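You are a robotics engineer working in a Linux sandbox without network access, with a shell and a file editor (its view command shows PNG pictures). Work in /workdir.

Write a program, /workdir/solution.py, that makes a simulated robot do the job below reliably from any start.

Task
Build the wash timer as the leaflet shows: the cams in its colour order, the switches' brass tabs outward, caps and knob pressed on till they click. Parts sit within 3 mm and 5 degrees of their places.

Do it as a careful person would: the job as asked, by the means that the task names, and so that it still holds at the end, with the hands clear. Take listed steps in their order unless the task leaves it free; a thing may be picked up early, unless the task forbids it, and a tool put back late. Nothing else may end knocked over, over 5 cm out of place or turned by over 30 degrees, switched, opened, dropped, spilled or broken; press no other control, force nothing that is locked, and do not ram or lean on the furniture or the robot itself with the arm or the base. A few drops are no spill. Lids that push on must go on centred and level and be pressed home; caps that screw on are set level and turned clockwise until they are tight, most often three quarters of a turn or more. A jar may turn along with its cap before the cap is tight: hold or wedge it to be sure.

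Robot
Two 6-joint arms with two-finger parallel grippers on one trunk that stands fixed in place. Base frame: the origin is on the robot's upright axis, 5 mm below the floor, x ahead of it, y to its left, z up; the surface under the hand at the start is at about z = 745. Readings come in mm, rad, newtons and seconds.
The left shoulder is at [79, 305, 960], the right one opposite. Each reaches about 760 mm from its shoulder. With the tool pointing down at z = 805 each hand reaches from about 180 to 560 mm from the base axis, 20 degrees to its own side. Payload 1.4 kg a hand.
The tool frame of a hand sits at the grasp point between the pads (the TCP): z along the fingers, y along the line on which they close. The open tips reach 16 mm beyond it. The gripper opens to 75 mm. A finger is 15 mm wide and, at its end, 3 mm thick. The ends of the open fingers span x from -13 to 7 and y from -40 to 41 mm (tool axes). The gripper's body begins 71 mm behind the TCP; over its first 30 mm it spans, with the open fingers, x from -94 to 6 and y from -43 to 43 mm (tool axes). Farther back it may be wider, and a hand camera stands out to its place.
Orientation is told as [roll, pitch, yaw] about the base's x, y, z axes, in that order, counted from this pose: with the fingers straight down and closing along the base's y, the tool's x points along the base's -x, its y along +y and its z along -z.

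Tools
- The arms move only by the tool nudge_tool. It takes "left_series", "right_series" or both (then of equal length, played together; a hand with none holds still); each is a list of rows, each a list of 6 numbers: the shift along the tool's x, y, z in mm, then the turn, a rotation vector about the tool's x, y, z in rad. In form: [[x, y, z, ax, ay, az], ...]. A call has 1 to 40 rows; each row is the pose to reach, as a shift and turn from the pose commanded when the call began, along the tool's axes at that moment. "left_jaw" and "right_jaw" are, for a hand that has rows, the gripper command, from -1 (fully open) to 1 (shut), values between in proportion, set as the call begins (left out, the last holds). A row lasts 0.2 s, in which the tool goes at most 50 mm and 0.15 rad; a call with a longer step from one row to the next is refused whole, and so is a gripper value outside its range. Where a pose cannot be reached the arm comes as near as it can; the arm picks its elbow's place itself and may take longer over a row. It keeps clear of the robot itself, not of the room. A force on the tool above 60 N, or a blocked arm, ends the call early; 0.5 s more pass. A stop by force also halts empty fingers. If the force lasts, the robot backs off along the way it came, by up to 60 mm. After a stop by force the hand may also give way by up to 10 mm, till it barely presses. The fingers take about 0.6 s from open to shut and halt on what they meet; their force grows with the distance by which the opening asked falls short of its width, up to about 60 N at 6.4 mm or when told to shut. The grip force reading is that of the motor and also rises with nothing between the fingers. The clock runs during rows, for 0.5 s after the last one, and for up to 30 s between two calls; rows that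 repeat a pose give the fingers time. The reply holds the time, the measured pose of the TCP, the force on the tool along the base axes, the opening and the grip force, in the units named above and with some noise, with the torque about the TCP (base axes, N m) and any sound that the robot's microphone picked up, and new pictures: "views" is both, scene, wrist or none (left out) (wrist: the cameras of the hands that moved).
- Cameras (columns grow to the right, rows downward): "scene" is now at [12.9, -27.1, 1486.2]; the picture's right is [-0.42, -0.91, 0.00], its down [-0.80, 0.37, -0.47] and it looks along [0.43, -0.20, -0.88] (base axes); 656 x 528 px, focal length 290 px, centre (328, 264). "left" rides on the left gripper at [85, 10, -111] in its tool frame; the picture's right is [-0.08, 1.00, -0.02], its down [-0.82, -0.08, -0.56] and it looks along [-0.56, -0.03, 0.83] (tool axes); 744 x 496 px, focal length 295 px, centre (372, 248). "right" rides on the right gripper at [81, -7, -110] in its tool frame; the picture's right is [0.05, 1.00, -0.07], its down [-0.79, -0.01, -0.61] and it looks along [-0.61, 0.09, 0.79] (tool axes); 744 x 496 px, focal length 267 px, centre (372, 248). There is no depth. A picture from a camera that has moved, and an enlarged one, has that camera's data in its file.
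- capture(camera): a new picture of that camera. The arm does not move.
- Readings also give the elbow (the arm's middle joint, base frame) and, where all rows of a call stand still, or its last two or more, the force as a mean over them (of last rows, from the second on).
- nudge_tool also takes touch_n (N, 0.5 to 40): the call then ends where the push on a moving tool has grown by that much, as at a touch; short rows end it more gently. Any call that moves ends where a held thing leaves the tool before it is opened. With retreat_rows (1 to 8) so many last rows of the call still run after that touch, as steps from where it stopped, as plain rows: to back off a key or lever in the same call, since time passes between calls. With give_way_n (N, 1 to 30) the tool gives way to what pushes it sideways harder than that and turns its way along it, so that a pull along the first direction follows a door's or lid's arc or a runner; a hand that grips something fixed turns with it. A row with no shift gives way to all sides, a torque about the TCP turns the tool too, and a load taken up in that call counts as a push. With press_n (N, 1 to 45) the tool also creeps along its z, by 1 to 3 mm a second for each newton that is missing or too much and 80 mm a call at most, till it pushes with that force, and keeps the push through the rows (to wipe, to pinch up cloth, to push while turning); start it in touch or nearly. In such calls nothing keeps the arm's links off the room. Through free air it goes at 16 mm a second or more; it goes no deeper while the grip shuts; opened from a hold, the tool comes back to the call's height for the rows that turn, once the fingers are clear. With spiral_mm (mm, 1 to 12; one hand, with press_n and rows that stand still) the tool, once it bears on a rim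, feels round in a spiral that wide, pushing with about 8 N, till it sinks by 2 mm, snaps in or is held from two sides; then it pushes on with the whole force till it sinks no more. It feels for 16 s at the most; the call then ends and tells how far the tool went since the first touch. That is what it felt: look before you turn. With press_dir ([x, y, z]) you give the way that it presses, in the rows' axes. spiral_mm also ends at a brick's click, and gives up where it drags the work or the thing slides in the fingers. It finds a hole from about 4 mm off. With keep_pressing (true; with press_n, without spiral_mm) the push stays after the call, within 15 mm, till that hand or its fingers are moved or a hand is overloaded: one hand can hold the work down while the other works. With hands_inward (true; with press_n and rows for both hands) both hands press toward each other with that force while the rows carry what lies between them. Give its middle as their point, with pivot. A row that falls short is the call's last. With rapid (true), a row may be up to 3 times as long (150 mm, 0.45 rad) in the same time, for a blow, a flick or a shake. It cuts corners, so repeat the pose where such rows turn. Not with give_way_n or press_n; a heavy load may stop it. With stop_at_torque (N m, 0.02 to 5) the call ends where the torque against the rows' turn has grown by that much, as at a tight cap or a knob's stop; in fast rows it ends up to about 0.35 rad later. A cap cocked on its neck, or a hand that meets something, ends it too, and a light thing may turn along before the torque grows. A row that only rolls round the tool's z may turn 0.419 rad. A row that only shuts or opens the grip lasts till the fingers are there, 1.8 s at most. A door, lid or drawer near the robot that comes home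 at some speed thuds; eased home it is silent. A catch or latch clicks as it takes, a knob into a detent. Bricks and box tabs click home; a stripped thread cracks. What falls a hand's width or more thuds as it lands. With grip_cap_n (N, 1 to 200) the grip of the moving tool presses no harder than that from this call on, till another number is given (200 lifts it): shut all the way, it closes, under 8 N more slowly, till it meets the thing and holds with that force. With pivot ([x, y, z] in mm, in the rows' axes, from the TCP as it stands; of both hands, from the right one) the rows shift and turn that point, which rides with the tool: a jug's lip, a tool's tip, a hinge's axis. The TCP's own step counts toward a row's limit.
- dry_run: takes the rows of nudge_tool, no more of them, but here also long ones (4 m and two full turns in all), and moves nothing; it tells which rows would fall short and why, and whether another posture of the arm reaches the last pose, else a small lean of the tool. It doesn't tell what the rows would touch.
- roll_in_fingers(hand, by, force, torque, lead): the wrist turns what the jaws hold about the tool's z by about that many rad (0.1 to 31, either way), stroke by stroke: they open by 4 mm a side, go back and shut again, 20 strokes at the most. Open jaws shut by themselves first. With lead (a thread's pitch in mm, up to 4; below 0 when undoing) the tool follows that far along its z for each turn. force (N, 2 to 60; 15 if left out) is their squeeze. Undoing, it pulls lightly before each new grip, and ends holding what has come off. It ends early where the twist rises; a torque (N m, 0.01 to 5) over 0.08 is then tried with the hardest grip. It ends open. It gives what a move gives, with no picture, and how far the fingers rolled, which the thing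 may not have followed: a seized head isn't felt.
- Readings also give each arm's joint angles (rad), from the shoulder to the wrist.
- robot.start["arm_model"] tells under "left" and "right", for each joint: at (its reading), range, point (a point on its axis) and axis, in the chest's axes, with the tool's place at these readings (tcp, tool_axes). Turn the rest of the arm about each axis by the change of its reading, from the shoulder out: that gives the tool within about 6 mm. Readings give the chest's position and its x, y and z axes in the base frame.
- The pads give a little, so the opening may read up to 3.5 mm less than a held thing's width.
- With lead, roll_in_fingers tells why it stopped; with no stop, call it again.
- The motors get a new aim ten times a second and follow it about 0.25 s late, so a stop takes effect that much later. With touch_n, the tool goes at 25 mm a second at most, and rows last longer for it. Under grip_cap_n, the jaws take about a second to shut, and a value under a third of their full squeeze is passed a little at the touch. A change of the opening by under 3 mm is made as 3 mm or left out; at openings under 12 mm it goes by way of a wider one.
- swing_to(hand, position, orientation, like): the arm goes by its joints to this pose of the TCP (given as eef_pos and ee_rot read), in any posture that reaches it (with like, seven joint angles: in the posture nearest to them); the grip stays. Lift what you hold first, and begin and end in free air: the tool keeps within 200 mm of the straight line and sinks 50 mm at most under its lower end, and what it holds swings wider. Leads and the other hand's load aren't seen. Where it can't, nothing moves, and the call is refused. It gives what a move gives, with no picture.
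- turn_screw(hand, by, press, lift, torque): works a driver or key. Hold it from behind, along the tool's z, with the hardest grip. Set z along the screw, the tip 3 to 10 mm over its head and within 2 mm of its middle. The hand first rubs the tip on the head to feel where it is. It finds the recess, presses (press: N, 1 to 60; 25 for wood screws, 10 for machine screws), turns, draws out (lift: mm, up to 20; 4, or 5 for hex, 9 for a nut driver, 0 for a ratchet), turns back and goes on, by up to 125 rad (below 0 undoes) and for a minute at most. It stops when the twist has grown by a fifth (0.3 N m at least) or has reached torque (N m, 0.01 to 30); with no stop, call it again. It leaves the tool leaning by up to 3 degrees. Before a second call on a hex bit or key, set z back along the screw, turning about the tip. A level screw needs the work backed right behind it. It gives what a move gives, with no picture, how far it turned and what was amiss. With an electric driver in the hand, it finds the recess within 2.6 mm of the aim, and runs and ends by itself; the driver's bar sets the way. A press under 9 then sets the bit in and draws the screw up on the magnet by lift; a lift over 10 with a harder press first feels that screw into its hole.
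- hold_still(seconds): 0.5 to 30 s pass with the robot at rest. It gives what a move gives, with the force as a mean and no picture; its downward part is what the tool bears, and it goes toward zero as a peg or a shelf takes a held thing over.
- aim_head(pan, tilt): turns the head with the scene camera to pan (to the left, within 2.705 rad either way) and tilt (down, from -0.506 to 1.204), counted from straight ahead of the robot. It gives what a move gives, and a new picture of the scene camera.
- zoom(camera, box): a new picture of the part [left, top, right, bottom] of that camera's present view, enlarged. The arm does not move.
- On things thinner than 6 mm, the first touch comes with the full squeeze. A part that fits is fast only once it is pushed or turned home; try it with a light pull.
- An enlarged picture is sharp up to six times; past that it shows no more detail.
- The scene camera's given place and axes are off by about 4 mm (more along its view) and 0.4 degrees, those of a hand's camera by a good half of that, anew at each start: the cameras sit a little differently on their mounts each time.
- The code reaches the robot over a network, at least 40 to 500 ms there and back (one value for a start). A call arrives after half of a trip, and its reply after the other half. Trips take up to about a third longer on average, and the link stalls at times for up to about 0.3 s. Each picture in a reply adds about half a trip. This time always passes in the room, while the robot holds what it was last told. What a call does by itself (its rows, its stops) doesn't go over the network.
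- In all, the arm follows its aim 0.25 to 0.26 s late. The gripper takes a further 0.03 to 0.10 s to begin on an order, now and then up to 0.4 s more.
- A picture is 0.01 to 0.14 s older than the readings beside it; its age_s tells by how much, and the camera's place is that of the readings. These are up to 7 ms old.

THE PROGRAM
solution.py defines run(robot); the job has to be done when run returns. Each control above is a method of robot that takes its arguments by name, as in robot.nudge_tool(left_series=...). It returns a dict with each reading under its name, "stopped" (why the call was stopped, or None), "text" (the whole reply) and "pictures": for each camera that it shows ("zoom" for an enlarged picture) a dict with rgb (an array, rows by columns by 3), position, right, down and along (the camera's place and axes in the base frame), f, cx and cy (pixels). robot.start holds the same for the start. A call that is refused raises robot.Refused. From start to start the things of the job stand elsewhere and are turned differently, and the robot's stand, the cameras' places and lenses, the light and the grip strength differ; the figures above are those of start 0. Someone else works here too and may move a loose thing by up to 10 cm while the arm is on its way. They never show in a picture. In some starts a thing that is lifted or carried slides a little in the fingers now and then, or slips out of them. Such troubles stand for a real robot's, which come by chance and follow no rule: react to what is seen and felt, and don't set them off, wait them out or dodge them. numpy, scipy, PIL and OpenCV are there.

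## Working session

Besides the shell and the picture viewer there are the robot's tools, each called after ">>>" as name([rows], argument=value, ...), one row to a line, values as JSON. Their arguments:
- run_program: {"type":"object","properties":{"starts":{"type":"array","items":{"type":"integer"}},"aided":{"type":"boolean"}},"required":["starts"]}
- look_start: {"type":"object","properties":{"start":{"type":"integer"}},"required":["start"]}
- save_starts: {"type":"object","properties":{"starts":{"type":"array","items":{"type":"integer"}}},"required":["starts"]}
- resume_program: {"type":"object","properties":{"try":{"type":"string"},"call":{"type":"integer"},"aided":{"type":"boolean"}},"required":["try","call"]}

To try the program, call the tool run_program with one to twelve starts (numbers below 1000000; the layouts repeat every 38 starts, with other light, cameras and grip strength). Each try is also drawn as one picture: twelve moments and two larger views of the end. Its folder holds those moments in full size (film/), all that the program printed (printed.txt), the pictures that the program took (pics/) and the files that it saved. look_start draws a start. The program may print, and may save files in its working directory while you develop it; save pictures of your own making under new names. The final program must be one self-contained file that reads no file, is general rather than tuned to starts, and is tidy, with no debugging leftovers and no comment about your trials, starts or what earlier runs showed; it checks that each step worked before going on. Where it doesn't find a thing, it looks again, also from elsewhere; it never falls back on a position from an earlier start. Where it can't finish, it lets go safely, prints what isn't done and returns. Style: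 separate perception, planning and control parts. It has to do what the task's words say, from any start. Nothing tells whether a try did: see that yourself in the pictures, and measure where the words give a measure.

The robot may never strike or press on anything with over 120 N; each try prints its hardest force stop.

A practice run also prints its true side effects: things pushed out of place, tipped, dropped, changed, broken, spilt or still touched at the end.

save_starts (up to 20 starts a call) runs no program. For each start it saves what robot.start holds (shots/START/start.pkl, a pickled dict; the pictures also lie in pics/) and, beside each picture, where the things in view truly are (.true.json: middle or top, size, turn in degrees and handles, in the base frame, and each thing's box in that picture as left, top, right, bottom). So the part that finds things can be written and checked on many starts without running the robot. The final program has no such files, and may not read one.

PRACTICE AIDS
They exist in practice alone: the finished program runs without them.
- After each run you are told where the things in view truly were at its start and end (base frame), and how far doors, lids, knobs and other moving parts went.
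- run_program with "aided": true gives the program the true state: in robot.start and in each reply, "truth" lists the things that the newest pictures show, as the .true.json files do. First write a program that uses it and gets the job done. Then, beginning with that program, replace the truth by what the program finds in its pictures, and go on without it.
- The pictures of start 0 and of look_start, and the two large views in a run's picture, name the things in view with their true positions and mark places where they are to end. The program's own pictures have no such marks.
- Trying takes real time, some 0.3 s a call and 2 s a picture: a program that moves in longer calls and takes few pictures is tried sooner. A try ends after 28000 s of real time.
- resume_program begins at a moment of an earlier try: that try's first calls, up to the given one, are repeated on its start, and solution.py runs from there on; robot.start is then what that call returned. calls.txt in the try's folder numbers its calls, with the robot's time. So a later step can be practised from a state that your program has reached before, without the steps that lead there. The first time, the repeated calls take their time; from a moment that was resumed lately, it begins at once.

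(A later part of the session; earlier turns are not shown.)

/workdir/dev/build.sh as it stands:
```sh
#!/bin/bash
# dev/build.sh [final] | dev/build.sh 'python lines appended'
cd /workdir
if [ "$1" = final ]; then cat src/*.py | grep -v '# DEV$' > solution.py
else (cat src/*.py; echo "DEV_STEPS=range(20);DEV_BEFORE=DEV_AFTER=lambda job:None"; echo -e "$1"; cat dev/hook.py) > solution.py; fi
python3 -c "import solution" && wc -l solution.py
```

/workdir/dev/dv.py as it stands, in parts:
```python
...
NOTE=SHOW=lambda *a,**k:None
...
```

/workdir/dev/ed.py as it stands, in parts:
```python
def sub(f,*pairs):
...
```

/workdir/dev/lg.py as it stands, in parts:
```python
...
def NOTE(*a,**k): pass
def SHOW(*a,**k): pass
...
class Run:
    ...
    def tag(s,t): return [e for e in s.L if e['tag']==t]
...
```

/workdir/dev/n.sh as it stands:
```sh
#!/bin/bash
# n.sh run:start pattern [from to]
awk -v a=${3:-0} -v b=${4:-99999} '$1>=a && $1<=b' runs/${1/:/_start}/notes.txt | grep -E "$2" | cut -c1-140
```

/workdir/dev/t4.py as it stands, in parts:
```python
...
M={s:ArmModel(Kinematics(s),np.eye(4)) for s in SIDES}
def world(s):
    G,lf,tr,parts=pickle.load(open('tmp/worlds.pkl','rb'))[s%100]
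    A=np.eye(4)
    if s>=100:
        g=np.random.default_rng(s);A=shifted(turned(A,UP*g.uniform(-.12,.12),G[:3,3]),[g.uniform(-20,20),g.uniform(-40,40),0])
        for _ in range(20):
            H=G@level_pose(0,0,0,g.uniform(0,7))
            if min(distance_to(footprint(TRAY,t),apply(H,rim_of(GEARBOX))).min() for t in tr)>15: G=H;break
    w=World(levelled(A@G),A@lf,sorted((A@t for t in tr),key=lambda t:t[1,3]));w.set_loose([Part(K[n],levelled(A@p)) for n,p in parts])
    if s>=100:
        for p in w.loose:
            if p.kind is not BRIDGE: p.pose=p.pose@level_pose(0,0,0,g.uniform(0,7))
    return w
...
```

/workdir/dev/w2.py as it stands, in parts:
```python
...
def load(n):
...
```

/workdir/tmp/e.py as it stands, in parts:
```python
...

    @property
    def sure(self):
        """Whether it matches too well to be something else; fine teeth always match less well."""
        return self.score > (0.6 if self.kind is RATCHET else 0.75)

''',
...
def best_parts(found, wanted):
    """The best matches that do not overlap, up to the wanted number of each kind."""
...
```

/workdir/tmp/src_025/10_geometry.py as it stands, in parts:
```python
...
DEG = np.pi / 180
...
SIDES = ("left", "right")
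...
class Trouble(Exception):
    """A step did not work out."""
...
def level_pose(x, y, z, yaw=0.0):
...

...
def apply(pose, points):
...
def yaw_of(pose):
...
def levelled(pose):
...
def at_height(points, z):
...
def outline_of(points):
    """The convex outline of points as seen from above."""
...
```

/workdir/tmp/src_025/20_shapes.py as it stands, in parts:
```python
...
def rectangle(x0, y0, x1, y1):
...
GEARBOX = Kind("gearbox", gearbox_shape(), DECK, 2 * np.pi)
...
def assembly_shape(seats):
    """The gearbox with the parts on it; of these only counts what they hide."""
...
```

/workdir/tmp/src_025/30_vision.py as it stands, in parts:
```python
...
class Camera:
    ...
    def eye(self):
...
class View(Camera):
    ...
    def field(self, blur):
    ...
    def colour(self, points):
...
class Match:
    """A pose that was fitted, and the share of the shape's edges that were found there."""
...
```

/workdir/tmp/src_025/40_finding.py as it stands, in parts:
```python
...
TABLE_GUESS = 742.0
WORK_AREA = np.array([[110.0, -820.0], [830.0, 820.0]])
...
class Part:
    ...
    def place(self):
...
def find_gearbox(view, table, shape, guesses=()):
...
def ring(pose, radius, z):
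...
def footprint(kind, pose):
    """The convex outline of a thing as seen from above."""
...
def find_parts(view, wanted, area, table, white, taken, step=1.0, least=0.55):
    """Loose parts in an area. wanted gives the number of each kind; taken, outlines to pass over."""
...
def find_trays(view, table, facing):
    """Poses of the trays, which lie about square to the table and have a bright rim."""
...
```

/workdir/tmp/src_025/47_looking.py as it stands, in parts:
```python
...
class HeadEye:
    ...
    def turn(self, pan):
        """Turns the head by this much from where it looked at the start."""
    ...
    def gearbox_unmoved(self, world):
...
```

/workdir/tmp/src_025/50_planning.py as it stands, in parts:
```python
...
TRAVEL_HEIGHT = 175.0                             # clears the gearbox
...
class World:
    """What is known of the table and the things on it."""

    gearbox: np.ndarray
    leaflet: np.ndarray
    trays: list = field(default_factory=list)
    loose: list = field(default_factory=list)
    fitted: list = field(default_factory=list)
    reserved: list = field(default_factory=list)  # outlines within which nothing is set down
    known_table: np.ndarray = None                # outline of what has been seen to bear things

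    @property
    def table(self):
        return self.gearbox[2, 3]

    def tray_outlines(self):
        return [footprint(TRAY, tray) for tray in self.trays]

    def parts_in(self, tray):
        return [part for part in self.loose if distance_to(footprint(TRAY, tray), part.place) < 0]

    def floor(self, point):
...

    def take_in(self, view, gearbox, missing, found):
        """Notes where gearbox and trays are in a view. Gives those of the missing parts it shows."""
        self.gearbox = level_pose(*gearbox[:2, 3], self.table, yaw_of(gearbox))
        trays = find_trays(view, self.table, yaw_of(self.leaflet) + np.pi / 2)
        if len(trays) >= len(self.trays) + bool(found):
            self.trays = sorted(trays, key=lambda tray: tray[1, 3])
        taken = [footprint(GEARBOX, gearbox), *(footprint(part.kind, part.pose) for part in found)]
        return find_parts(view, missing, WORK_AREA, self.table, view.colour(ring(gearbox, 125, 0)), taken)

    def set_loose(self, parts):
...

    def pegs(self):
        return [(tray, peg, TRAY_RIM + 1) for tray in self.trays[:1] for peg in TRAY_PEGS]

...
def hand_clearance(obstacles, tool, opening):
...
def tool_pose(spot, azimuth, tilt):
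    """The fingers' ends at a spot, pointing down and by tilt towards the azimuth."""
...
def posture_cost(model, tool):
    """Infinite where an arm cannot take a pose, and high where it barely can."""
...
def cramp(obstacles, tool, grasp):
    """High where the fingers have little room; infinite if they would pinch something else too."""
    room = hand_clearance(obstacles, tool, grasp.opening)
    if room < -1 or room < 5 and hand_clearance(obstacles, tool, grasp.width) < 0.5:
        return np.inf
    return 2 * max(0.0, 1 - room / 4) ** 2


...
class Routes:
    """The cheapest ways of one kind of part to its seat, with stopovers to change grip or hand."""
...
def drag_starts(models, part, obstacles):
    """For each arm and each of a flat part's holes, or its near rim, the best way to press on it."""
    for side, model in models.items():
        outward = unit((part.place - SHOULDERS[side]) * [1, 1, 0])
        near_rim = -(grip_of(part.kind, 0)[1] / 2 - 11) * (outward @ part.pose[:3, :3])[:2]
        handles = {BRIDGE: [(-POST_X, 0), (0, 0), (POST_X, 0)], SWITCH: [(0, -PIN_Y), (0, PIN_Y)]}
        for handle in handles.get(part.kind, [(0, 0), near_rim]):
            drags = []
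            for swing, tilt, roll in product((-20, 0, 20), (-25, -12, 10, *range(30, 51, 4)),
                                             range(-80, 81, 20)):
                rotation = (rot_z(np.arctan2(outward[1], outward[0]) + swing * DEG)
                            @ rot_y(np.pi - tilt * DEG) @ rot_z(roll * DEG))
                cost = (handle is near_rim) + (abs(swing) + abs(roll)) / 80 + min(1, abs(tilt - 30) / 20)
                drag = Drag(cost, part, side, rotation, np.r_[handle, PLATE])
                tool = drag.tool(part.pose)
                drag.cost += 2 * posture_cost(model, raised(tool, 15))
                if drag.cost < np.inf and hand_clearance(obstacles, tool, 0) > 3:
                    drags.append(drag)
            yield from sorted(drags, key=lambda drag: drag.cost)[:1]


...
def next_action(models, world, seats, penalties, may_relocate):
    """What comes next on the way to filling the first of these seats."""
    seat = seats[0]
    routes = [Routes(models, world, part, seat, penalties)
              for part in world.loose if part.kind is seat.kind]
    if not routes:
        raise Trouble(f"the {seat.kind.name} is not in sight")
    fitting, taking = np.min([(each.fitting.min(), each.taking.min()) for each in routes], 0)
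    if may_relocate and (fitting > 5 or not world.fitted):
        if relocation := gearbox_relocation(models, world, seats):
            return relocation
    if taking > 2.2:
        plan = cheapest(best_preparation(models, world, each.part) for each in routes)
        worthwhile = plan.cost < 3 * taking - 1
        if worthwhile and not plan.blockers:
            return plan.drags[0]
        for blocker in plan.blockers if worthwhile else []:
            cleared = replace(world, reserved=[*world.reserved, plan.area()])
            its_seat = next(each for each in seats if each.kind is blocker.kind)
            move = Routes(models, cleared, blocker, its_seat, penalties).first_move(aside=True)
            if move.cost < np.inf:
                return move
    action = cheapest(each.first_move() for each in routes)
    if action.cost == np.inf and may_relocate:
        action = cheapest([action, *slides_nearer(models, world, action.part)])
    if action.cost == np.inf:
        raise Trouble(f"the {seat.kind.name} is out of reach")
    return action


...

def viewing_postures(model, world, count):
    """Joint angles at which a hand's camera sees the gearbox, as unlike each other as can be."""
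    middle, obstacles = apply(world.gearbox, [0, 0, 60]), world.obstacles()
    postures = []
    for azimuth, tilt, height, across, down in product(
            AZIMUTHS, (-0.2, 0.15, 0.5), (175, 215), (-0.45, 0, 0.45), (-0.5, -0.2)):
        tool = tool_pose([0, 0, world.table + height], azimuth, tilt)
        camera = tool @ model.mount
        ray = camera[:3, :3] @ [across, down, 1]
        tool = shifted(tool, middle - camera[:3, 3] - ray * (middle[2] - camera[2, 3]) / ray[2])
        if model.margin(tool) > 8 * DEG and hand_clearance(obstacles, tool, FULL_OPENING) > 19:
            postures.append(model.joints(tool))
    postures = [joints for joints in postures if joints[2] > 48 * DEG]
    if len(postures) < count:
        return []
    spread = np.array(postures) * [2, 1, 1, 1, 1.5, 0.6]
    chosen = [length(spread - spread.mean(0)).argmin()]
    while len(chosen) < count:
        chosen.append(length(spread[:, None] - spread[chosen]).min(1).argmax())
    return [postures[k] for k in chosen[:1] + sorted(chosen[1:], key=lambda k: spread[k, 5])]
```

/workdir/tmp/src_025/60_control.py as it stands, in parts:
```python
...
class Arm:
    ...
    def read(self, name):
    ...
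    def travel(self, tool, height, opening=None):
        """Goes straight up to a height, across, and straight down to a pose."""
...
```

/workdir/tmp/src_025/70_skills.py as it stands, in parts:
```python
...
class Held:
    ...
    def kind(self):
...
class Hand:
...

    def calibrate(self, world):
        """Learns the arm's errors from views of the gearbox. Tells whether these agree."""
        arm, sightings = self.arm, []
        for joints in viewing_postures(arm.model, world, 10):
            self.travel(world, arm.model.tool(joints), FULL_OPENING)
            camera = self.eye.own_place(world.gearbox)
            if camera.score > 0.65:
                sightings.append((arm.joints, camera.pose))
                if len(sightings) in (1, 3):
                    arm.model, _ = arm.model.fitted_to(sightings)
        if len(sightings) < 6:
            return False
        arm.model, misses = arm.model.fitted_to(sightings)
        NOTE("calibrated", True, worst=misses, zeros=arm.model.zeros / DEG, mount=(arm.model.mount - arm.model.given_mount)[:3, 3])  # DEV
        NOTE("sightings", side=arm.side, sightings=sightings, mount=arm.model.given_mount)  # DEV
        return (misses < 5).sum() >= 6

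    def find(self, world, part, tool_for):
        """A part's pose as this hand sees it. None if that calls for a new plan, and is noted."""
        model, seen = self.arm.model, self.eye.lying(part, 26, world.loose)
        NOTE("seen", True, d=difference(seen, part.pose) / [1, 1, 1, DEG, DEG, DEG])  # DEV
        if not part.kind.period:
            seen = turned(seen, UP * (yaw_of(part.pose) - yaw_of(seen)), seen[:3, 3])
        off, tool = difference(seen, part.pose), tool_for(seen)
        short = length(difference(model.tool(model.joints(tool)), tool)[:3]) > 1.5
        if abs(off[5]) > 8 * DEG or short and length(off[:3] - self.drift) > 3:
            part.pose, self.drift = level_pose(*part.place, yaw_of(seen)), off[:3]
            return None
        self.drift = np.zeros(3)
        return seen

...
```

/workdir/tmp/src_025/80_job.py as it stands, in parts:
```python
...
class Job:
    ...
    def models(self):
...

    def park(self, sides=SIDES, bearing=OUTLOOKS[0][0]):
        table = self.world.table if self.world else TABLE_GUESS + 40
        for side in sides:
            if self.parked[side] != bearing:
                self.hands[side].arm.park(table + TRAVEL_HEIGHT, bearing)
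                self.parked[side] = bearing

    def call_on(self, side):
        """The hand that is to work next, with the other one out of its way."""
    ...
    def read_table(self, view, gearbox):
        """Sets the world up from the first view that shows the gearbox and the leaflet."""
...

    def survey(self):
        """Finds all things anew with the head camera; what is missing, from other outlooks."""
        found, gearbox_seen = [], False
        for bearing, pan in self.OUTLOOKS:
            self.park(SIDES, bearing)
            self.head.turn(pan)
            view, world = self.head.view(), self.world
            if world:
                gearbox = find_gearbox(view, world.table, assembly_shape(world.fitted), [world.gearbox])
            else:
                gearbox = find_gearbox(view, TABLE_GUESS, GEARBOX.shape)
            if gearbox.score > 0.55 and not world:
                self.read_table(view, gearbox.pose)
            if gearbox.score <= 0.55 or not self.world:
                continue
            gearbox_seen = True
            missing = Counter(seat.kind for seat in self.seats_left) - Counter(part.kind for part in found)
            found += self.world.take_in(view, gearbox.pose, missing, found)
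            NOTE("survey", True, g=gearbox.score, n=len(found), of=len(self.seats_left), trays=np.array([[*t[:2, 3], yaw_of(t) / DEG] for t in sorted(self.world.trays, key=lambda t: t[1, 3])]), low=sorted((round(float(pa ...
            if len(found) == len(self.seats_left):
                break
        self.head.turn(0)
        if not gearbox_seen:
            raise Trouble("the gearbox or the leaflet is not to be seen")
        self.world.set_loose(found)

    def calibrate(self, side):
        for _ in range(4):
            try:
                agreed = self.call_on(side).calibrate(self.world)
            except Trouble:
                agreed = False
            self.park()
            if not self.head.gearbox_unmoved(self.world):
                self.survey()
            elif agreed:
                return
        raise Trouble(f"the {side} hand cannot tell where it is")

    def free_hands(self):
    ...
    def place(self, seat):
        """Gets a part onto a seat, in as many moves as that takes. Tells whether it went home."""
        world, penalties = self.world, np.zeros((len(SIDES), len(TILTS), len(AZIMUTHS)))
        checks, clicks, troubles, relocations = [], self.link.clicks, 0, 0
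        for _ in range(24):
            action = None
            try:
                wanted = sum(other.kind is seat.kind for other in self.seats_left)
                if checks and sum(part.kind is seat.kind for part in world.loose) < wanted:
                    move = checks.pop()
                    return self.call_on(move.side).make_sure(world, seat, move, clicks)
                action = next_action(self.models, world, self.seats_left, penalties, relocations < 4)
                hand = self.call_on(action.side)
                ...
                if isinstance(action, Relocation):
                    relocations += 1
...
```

```bash
cd /workdir && cat >> tmp/e.py <<'EOF'
sub('50', ('    def take_in(', '    def pegs('), '''    def take_in(self, view, gearbox, wanted):
        """Notes where the gearbox, the trays and the missing parts are in a view from the head."""
        self.gearbox = level_pose(*gearbox[:2, 3], self.table, yaw_of(gearbox))
        trays = find_trays(view, self.table, yaw_of(self.leaflet) + np.pi / 2)
        if len(trays) >= len(self.trays) + bool(self.loose):
            self.trays = sorted(trays, key=lambda tray: tray[1, 3])
        self.add_parts(view, wanted, WORK_AREA, view.colour(ring(gearbox, 125, 0)))

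    def missing(self, wanted):
        return wanted - Counter(part.kind for part in self.loose if part.sure)

    def add_parts(self, view, wanted, area, white):
        """Notes those of the missing parts that a view shows."""
        taken = [footprint(GEARBOX, self.gearbox), *self.part_outlines()]
        taken += [apply(pose, at_height(outline, 0))[:, :2] for pose, outline, _ in
                  [*self.pegs(), (levelled(self.leaflet), rectangle(-260, 0, 260, 600), 0)]]
        found = find_parts(view, self.missing(wanted), area, self.table, white, taken)
        for part in found:
            part.pose = level_pose(*part.place[:2], self.floor(part.place), yaw_of(part.pose))
        self.loose = best_parts(self.loose + found, wanted)
        self.known_table = outline_of(np.vstack([self.known_table, footprint(GEARBOX, self.gearbox),
                                                 *self.tray_outlines(), *self.part_outlines()]))

''', '''    known_table: np.ndarray = None                # outline of what has been seen to bear things
''', '''    known_table: np.ndarray = field(default_factory=lambda: np.zeros((0, 2)))   # seen to bear things
''', '''    def parts_in(self''', '''    def part_outlines(self):
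        return [footprint(part.kind, part.pose) for part in self.loose if part.sure]

    def parts_in(self''',
'''    routes = [Routes(models, world, part, seat, penalties)
              for part in world.loose if part.kind is seat.kind]
''', '''    parts = [part for part in world.loose if part.kind is seat.kind]
    routes = [Routes(models, world, part, seat, penalties)
              for part in [part for part in parts if part.sure] or parts]
''', "(-25, -12, 10, *range(30, 51, 4))", "(-38, -25, -12, 10, *range(30, 51, 4))",
"    return 2 * max(0.0, 1 - room / 4) ** 2\n", "    return 2 * max(0.0, 1 - room / 4) ** 2 + 3 * max(0.0, 1 - room)\n",
'''def viewing_postures(''', '''def lookouts(model, world):
    """Poses from which a hand's camera sees the table under it, first along the robot's base plate."""
    sign, obstacles = -model.ideal.sign, world.obstacles()
    tools = [tool_pose([x, sign * y, world.table + TRAVEL_HEIGHT + 10], sign * azimuth * DEG, 0)
             for x, y, azimuth in ((140, 530, 150), (260, 350, 90), (260, 130, -90),
                                   (370, 560, 40), (470, 330, 0), (440, 100, -25))]
    return [tool for tool in tools
            if posture_cost(model, tool) < np.inf and hand_clearance(obstacles, tool, 0) > 12]


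def viewing_postures(''')
sub('70', '''    def find(self, world''', '''    def search(self, world, tool, wanted):
        """Looks from a pose for missing parts on the table below."""
        self.travel(world, tool, 0)
        area = tool[:2, 3] + np.array([[-140], [140]])
        view = self.eye.view(at_height(rectangle(*area.ravel()), world.table))
        SHOW("search", view, GEARBOX.shape, Match(world.gearbox, 0), area=area)  # DEV
        world.add_parts(view, wanted, area, np.full(3, 180.0))
        NOTE("search", True, at=tool[:2, 3], missing=[kind.name for kind in world.missing(wanted)], low=sorted((round(float(part.score), 2), part.kind.name, part.place.round().tolist()) for part in world.loose)[:2])  # DEV

    def find(self, world''')
sub('80', '''    def park(self, sides''', '''    @property
    def wanted(self):
        return Counter(seat.kind for seat in self.seats_left)

    def park(self, sides''', ('    def survey(self)', '    def calibrate('), '''    def look_round(self):
        """Finds all things anew with the head camera; what is missing, from other outlooks."""
        views = 0
        for bearing, pan in self.OUTLOOKS:
            self.park(SIDES, bearing)
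            self.head.turn(pan)
            view, world = self.head.view(), self.world
            if world:
                gearbox = find_gearbox(view, world.table, assembly_shape(world.fitted), [world.gearbox])
            else:
                gearbox = find_gearbox(view, TABLE_GUESS, GEARBOX.shape)
            if gearbox.score > 0.55 and not world:
                self.read_table(view, gearbox.pose)
            if gearbox.score <= 0.55 or not self.world:
                continue
            if not views:
                self.world.loose, self.world.reserved = [], []
            views += 1
            self.world.take_in(view, gearbox.pose, self.wanted)
            NOTE("survey", True, g=gearbox.score, n=len(self.world.loose), of=len(self.seats_left), trays=np.array([[*t[:2, 3], yaw_of(t) / DEG] for t in self.world.trays]), low=sorted((round(float(part.score), 2), part.kind.name) for part in self.world.loose)[:1])  # DEV
            if not self.world.missing(self.wanted):
                break
        self.head.turn(0)
        if not views:
            raise Trouble("the gearbox or the leaflet is not to be seen")

    def search(self):
        """Looks with the hands' cameras for the parts that are still missing."""
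        for side in reversed(SIDES):
            for tool in lookouts(self.models[side], self.world):
                if self.world.missing(self.wanted):
                    with suppress(Trouble):
                        self.call_on(side).search(self.world, tool, self.wanted)

    def survey(self):
        self.look_round()
        self.search()

''', '''self.head.gearbox_unmoved(self.world):
                self.survey()''', '''self.head.gearbox_unmoved(self.world):
                self.look_round()''',
'''                wanted = sum(other.kind is seat.kind for other in self.seats_left)
                if checks and sum(part.kind is seat.kind for part in world.loose) < wanted:
''', '''                if checks and seat.kind in world.missing(self.wanted):
''', '''        self.survey()
        tray_homes = self.world.trays
        for side in SIDES:
            self.calibrate(side)
''', '''        self.look_round()
        tray_homes = self.world.trays
        for side in SIDES:
            self.calibrate(side)
        self.search()
''')
EOF
python3 tmp/e.py; dev/build.sh
sed -i 's/w.set_loose(\[Part(K\[n\],levelled(A@p)) for n,p in parts\])/set_loose(w,[Part(K[n],levelled(A@p),1) for n,p in parts])/' dev/t4.py
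python3 - <<'EOF'
s=open('/workdir/dev/t4.py').read()
s=s.replace("def world(s):","""def set_loose(w,parts):
    w.loose=parts
    for p in parts: p.pose=level_pose(*p.place[:2],w.floor(p.place),yaw_of(p.pose))
    w.known_table=outline_of(np.vstack([footprint(GEARBOX,w.gearbox),*w.tray_outlines(),*w.part_outlines()]))
def world(s):""")
open('/workdir/dev/t4.py','w').write(s)
EOF
cat > tmp/a.py <<'EOF'
exec(open('dev/lg.py').read())
W=pickle.load(open('tmp/worlds.pkl','rb'))
R=Run('025:26');e=[e for e in R.tag('world') if e['n']>758][0];c=[(n,p) for n,p in e['loose'] if n=='cap'];print(c[0][1][:3,3],[(n,p[:3,3]) for n,p in W[26][3] if n in('cap','pillar')])
W[26]=(*W[26][:3],[(n,p) for n,p in W[26][3] if not(n=='cap' and p[0,3]>700)]+c);pickle.dump(W,open('tmp/worlds.pkl','wb'))
EOF
python3 tmp/a.py; export OMP_NUM_THREADS=1; python3 dev/t4.py 21 26 23 4; dev/n.sh 025:53 "move |trouble" 725 765;  dev/n.sh 025:20 "move |trouble" 335 372
```

```text
2595 solution.py
[ 504.12 -446.42  741.62] [('pillar', array([ 473.9 , -406.08,  741.62])), ('cap', array([ 279.86, -532.35,  737.62])), ('pillar', array([ 438.72, -399.  ,  741.62])), ('cap', array([ 785.05, -390.05,  737.62]))]
21 12 swi:(dr30 t30)R0 swi:(dr30 t37)R0 swi:(dr70 t37)R-12R0
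26 13 swi:(dr30 t30)R10 swi:(dr30 t30)R10
23 21 
4 25 rat:(SLIDEr 90 0 t18)L10R10 swi:(dr30 t30)R10 swi:(dl30 t30)R0 swi:(dr30 t30)R10
734 move kind=bridge side=right cost=1.20 tilt=18.00 stop=False
743 trouble what=the right arm stopped short: stopped in row 7 (right hand): the held thing left the tool; the commanded pose is now the mea
759 move kind=bridge side=right cost=2.67 tilt=18.00 stop=False
341 move kind=switch side=right cost=2.31 tilt=0.00 stop=True
353 trouble what=the right arm stopped short: stopped in row 6 (right hand): the held thing left the tool; the commanded pose is now the mea
369 move kind=switch side=right cost=0.07 tilt=0.00 stop=False
```

```bash
cd /workdir && wc -l src/*.py && ls tmp | head -50
```

```text
   228 src/10_geometry.py
   212 src/20_shapes.py
   225 src/30_vision.py
   250 src/40_finding.py
    58 src/45_arm_model.py
   142 src/47_looking.py
   696 src/50_planning.py
   213 src/60_control.py
   335 src/70_skills.py
   198 src/80_job.py
  2557 total
a.py
a.txt
b.txt
c.py
c2.py
c3.pkl
c3.py
e.py
e1.py
e2.py
e3.py
e4.py
found.pkl
m.png
m1.png
m2.png
m3.png
mos0.pkl
mos11.pkl
mos12.pkl
mos13.pkl
mos14.pkl
mos15.pkl
mos16.pkl
mos17.pkl
mos18.pkl
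mos19.pkl
mos6.pkl
mos7.pkl
old_arm_model.py
ov0.png
ov1.png
ov2.png
ov3.png
poses.pkl
sight.pkl
src_014
src_018
src_024
src_025
sweep.pkl
t4_200.txt
t4a.txt
t4b.txt
worlds.pkl
x0.py
x1.py
x210_15.pkl
x210_19.pkl
x21_11.pkl
```

```bash
cd /workdir && export OMP_NUM_THREADS=1; (python3 dev/t4.py $(seq 0 27) > tmp/t4a.txt 2>&1 &) ; (python3 dev/t4.py $(seq 200 227) > tmp/t4b.txt 2>&1 &) ; cat src/80_job.py
```

```text
# ==================================================================================================
# THE JOB
# ==================================================================================================

class Job:
    OUTLOOKS = [(1.6, 0.0), (2.1, -0.3), (2.1, 0.3)]      # bearing of the parked arms, head's turn

    def __init__(self, robot):
        self.link = Link(robot)
        self.head = HeadEye(self.link)
        self.hands = {side: Hand(self.link, side) for side in SIDES}
        self.parked = dict.fromkeys(SIDES)                # each arm's bearing, while it is parked
        self.world, self.steps, self.flaws = None, [], []

    @property
    def models(self):
        return {side: hand.arm.model.displaced(-hand.drift) for side, hand in self.hands.items()}

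    @property
    def seats_left(self):
        return self.steps[len(self.world.fitted):]

    @property
    def wanted(self):
        return Counter(seat.kind for seat in self.seats_left)

    def park(self, sides=SIDES, bearing=OUTLOOKS[0][0]):
        table = self.world.table if self.world else TABLE_GUESS + 40
        for side in sides:
            if self.parked[side] != bearing:
                self.hands[side].arm.park(table + TRAVEL_HEIGHT, bearing)
                self.parked[side] = bearing

    def call_on(self, side):
        """The hand that is to work next, with the other one out of its way."""
        self.park([other for other in SIDES if other != side and not self.parked[other]])
        self.parked[side] = None
        return self.hands[side]

    def read_table(self, view, gearbox):
        """Sets the world up from the first view that shows the gearbox and the leaflet."""
        leaflet = find_leaflet(view, gearbox[2, 3])
        colours = read_leaflet(view, leaflet.pose)
        NOTE("leaflet", True, score=leaflet.score, colours=colours)  # DEV
        if leaflet.score > 0.5 and colours:
            self.steps = assembly_steps(colours)
            self.steps = [seat for k, seat in enumerate(self.steps) if k in DEV_STEPS] + [seat for k, seat in enumerate(self.steps) if k not in DEV_STEPS]  # DEV
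            self.world = World(levelled(gearbox), leaflet.pose)

    def look_round(self):
        """Finds all things anew with the head camera; what is missing, from other outlooks."""
        views = 0
        for bearing, pan in self.OUTLOOKS:
            self.park(SIDES, bearing)
            self.head.turn(pan)
            view, world = self.head.view(), self.world
            if world:
                gearbox = find_gearbox(view, world.table, assembly_shape(world.fitted), [world.gearbox])
            else:
                gearbox = find_gearbox(view, TABLE_GUESS, GEARBOX.shape)
            if gearbox.score > 0.55 and not world:
                self.read_table(view, gearbox.pose)
            if gearbox.score <= 0.55 or not self.world:
                continue
            if not views:
                self.world.loose, self.world.reserved = [], []
            views += 1
            self.world.take_in(view, gearbox.pose, self.wanted)
            NOTE("survey", True, g=gearbox.score, n=len(self.world.loose), of=len(self.seats_left), trays=np.array([[*t[:2, 3], yaw_of(t) / DEG] for t in self.world.trays]), low=sorted((round(float(part.score), 2), part.kind.name) for part in self.world.loose)[:1])  # DEV
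            if not self.world.missing(self.wanted):
                break
        self.head.turn(0)
        if not views:
            raise Trouble("the gearbox or the leaflet is not to be seen")

    def search(self):
        """Looks with the hands' cameras for the parts that are still missing."""
        for side in reversed(SIDES):
            for tool in lookouts(self.models[side], self.world):
                if self.world.missing(self.wanted):
                    with suppress(Trouble):
                        self.call_on(side).search(self.world, tool, self.wanted)

    def survey(self):
        self.look_round()
        self.search()

    def calibrate(self, side):
        for _ in range(4):
            try:
                agreed = self.call_on(side).calibrate(self.world)
            except Trouble:
                agreed = False
            self.park()
            if not self.head.gearbox_unmoved(self.world):
                self.look_round()
            elif agreed:
                return
        raise Trouble(f"the {side} hand cannot tell where it is")

    def free_hands(self):
        """Sets down what a hand still holds."""
        for hand, last_try in product(self.hands.values(), [False] * 4 + [True] * 2):
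            with suppress(Trouble):
                hand.check_grip()
                if hand.held and last_try:
                    hand.put_back(self.world)
                elif hand.held:
                    hand.set_down(self.world, resting_place(self.models, self.world, hand.held))

    def place(self, seat):
        """Gets a part onto a seat, in as many moves as that takes. Tells whether it went home."""
        world, penalties = self.world, np.zeros((len(SIDES), len(TILTS), len(AZIMUTHS)))
        checks, clicks, troubles, relocations = [], self.link.clicks, 0, 0
        for _ in range(24):
            action = None
            try:
                if checks and seat.kind in world.missing(self.wanted):
                    move = checks.pop()
                    return self.call_on(move.side).make_sure(world, seat, move, clicks)
                action = next_action(self.models, world, self.seats_left, penalties, relocations < 4)
                hand = self.call_on(action.side)
                NOTE("move", True, kind=action.part.kind.name if hasattr(action, "part") else "SLIDE", side=action.side, cost=action.cost, **(dict(drag=action.handle) if isinstance(action, Drag) else dict(tilt=action.grasp.tilt / DEG, stop=getattr(action, "stopover", None) is not None)))  # DEV
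                NOTE("world", gearbox=world.gearbox, leaflet=world.leaflet, trays=world.trays, known=world.known_table, fitted=len(world.fitted), loose=[(p.kind.name, p.pose) for p in world.loose])  # DEV
                if isinstance(action, Relocation):
                    relocations += 1
                    hand.relocate(world, action)
                    self.survey()
                    NOTE("slid", True, miss=difference(world.gearbox, action.goal) / [1, 1, 1, DEG, DEG, DEG])  # DEV
                elif isinstance(action, Drag):
                    if hand.drag(world, action):
                        penalties[:] = 0
                        self.survey()
                elif not hand.take(world, action.part, action.grasp):
                    continue
                elif action.stopover is not None:
                    hand.set_down(world, action.stopover)
                else:
                    checks = [action] * 3
                    hand.put_on(world, seat, action.turn)
                    world.loose.remove(action.part)
            except Trouble as trouble:
                NOTE("trouble", True, what=str(trouble))  # DEV
                troubles += 1
                if troubles > 8:
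                    raise
                if isinstance(action, Move):
                    penalties += action.grasp.likeness()
                self.link.sure.clear()
                self.free_hands()
                self.survey()
        raise Trouble(f"no way was found for the {seat.kind.name}")

    def put_trays_back(self, homes):
        """Slides back a tray that was pulled near, or has come along with a part dragged in it."""
        for _ in range(5):
            self.survey()
            plans = list(slides_home(self.models, self.world, homes))
            if not plans:
                return
            plan = cheapest(plans)
            if plan.cost == np.inf:
                break
            with suppress(Trouble):
                self.call_on(plan.side).relocate(self.world, plan)
        raise Trouble("a tray is not back in its place")

    def build(self):
        self.look_round()
        tray_homes = self.world.trays
        for side in SIDES:
            self.calibrate(side)
        self.search()
        DEV_BEFORE(self)  # DEV
        for seat in self.steps:
            if len(self.world.fitted) >= len(DEV_STEPS): break  # DEV
            if not self.place(seat):
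                self.flaws.append(f"a {seat.kind.name} is on its seat but would not go home")
            self.world.fitted.append(seat)
        DEV_AFTER(self)  # DEV
        self.put_trays_back(tray_homes)


def run(robot):
    job = Job(robot)
    try:
        job.build()
        print(f"All parts are on, but {'; '.join(job.flaws)}." if job.flaws else "The timer is built.")
    except Trouble as trouble:
        left = [seat.kind.name for seat in job.seats_left] if job.world else ["all parts"]
        print(f"Stopped: {trouble}. Not fitted: {', '.join(left) or 'nothing'}.")
    try:
        job.free_hands()
        job.park()
    except Trouble as trouble:
        print(f"The hands could not be drawn back: {trouble}.")
```

```bash
cd /workdir && pgrep -af t4.py; cat tmp/t4a.txt | cut -c1-260; cat tmp/t4b.txt | cut -c1-260
```

```text
0 23 gre:(dl130 t42)L-30R10 bri:(dr30 t30)R0
1 6 swi:(dr30 t24)R10R10
2 23 swi:[pilR10]R10 bri:(dr29 t30)R0
3 8 bri:(dr50 t30)R-22R10
4 24 rat:(SLIDEr 90 0 t18)L10R10 swi:(dr30 t30)R10 swi:(dl30 t30)R0 swi:(dr30 t30)R10
5 23 rat:(SLIDEr 90 0 t18)L42R10 swi:(dr30 t30)R10 bri:[capR26][capR18](dr209 t50)(dr130 t38)(dr90 t30)R18
6 16 swi:(dr30 t30)R10 bri:[capR18](dr50 t30)R32R10
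7 32 rat:(SLIDEr 90 22 t10)L0R10 bri:(dr50 t30)R26R10
8 36 rat:(SLIDEr 90 -45 t18)L18R10 gre:(dl110 t34)L26R10 swi:(dr30 t30)R10 bri:[capR26][capR18][knoR26](dr190 t42)(dr130 t30)R-12R10
9 9 bri:(dr50 t30)R37R10
10 23 rat:(SLIDEr 60 45 t10)L10R10 swi:(dr30 t30)R10 bri:[knoR37][capR37](dr210 t42)(dr130 t30)R32R10
11 37 pil:R26 bri:[capR26](dr170 t34)R37L10
12 35 dia:(dl30 t50)L42L10
13 20 swi:(dr30 t30)R10R10 swi:(dr30 t30)R10
14 25 rat:(SLIDEr 60 45 t18)L10 bri:[knoR32][capR32](dr190 t50)(dr130 t38)(dr70 t30)R26R10
15 20 rat:(SLIDEl 59 0 t18)L37L10 swi:(dr30 t30)R10 swi:(dr30 t30)R10 bri:(dr90 t30)R18
16 43 swi:(dr30 t30)R10R18 pil:R26 bri:[capR0]!(dr130 t30)R32R10 cap:R26
17 13 pil:R26 bri:(dr90 t30)R10
18 11 bri:(dr50 t30)R-22R10
19 10 swi:(dr30 t30)R10R10 swi:(dr30 t30)R10 bri:(dr30 t30)R10
20 15 swi:(dr30 t30)R10 swi:(dr30 t30)R10 bri:[knoR18](dr50 t30)R37R10
21 11 swi:(dr30 t30)R0 swi:(dr30 t37)R0 swi:(dr70 t37)R-12R0
22 25 swi:(dr30 t30)R10 swi:(dr49 t30)R10R10 swi:(dr50 t30)R10 pil:R26 bri:[capR26]!(dr150 t38)(dr70 t30)R18 cap:R26
23 18 
24 30 rat:(SLIDEl 60 0 t18)L10 bri:[capR26](dr150 t34)R37L18
25 16 
26 11 swi:(dr30 t30)R10 swi:(dr30 t30)R10
27 20 bri:(dr50 t30)R10
200 16 red:(dr130 t50)L32R0 gre:(dl130 t42)L42R10 bri:(dr50 t30)R32R10
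201 23 
202 16 swi:(dr30 t30)R10 bri:(dr30 t30)R10
203 23 bri:(dr50 t30)R37R10
204 43 rat:(SLIDEl 90 45 t26)L10 swi:(dr30 t30)R26L10
205 32 rat:(SLIDEr 90 -45 t26)L26R10 swi:(dr130 t42)(dr90 t30)R18 bri:[capR26][capR26](dr190 t50)[knoR18](dr50 t42)(dr50 t34)(dr70 t30)R0
206 16 swi:(dr30 t30)R10 pil:R26
207 22 rat:(SLIDEr 60 0 t18)L26R10 swi:(dr30 t30)R10 bri:(dr50 t30)R18
208 45 rat:(SLIDEr 90 45 t18)L18R10 swi:(dr30 t30)R10 swi:(dr30 t30)R10 gre:(dl50 t30)L18R10 swi:(dr50 t30)R10 bri:[capR32][capR26][knoR37](dr210 t38)(dr130 t30)R32R10
209 17 bri:(dr50 t30)R37R10
210 35 swi:(dr70 t30)R18 pil:R18!L26 bri:[capR42](SLIDEr 59 0 t10)TRAY[knoR32](dr170 t34)R37R10
211 43 rat:(SLIDEl 90 0 t10)L10 bri:[capR26](dr150 t34)R-22L10
212 26 
213 20 swi:(dr30 t30)R10R10 swi:(dr30 t30)R10 bri:(dr30 t30)R0
214 23 rat:(SLIDEr 30 45 t10)L10R10 swi:(dr70 t30)R10 bri:[capR26](dr90 t42)(dr110 t30)R32R10
215 21 bri:(dr110 t34)(dr50 t30)R0L10
216 12 swi:(dr30 t30)R0 bri:[capR26](dr190 t38)R42R10
217 20 rat:(SLIDEr 90 0 t10)R42R10 bri:(dr70 t30)R-12R10
218 22 red:(dl70 t24)R18R10 bri:[capR18](dr170 t34)R32R10
219 11 swi:(dr30 t30)R10 bri:(dr30 t30)R10
220 26 rat:(dl50 t30)L18R10 swi:(dr30 t30)R10 swi:(dr30 t30)R10 bri:[knoR26](dr90 t30)R26R10
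221 14 swi:(dr30 t30)R0 swi:(dr30 t30)R0 swi:[pilR0]R0 swi:XXX
222 21 rat:(SLIDEr 59 -22 t10)L10R10 swi:(dr30 t30)R10 swi:(dr70 t30)R10 bri:[capR26][knoR18](dr190 t42)(dr130 t30)R-12R10
223 10 whi:XXX
224 35 rat:(SLIDEl 60 -45 t18)L10 bri:[capR26](dr150 t34)R37L18
225 15 swi:XXX
226 10 
227 12 
```

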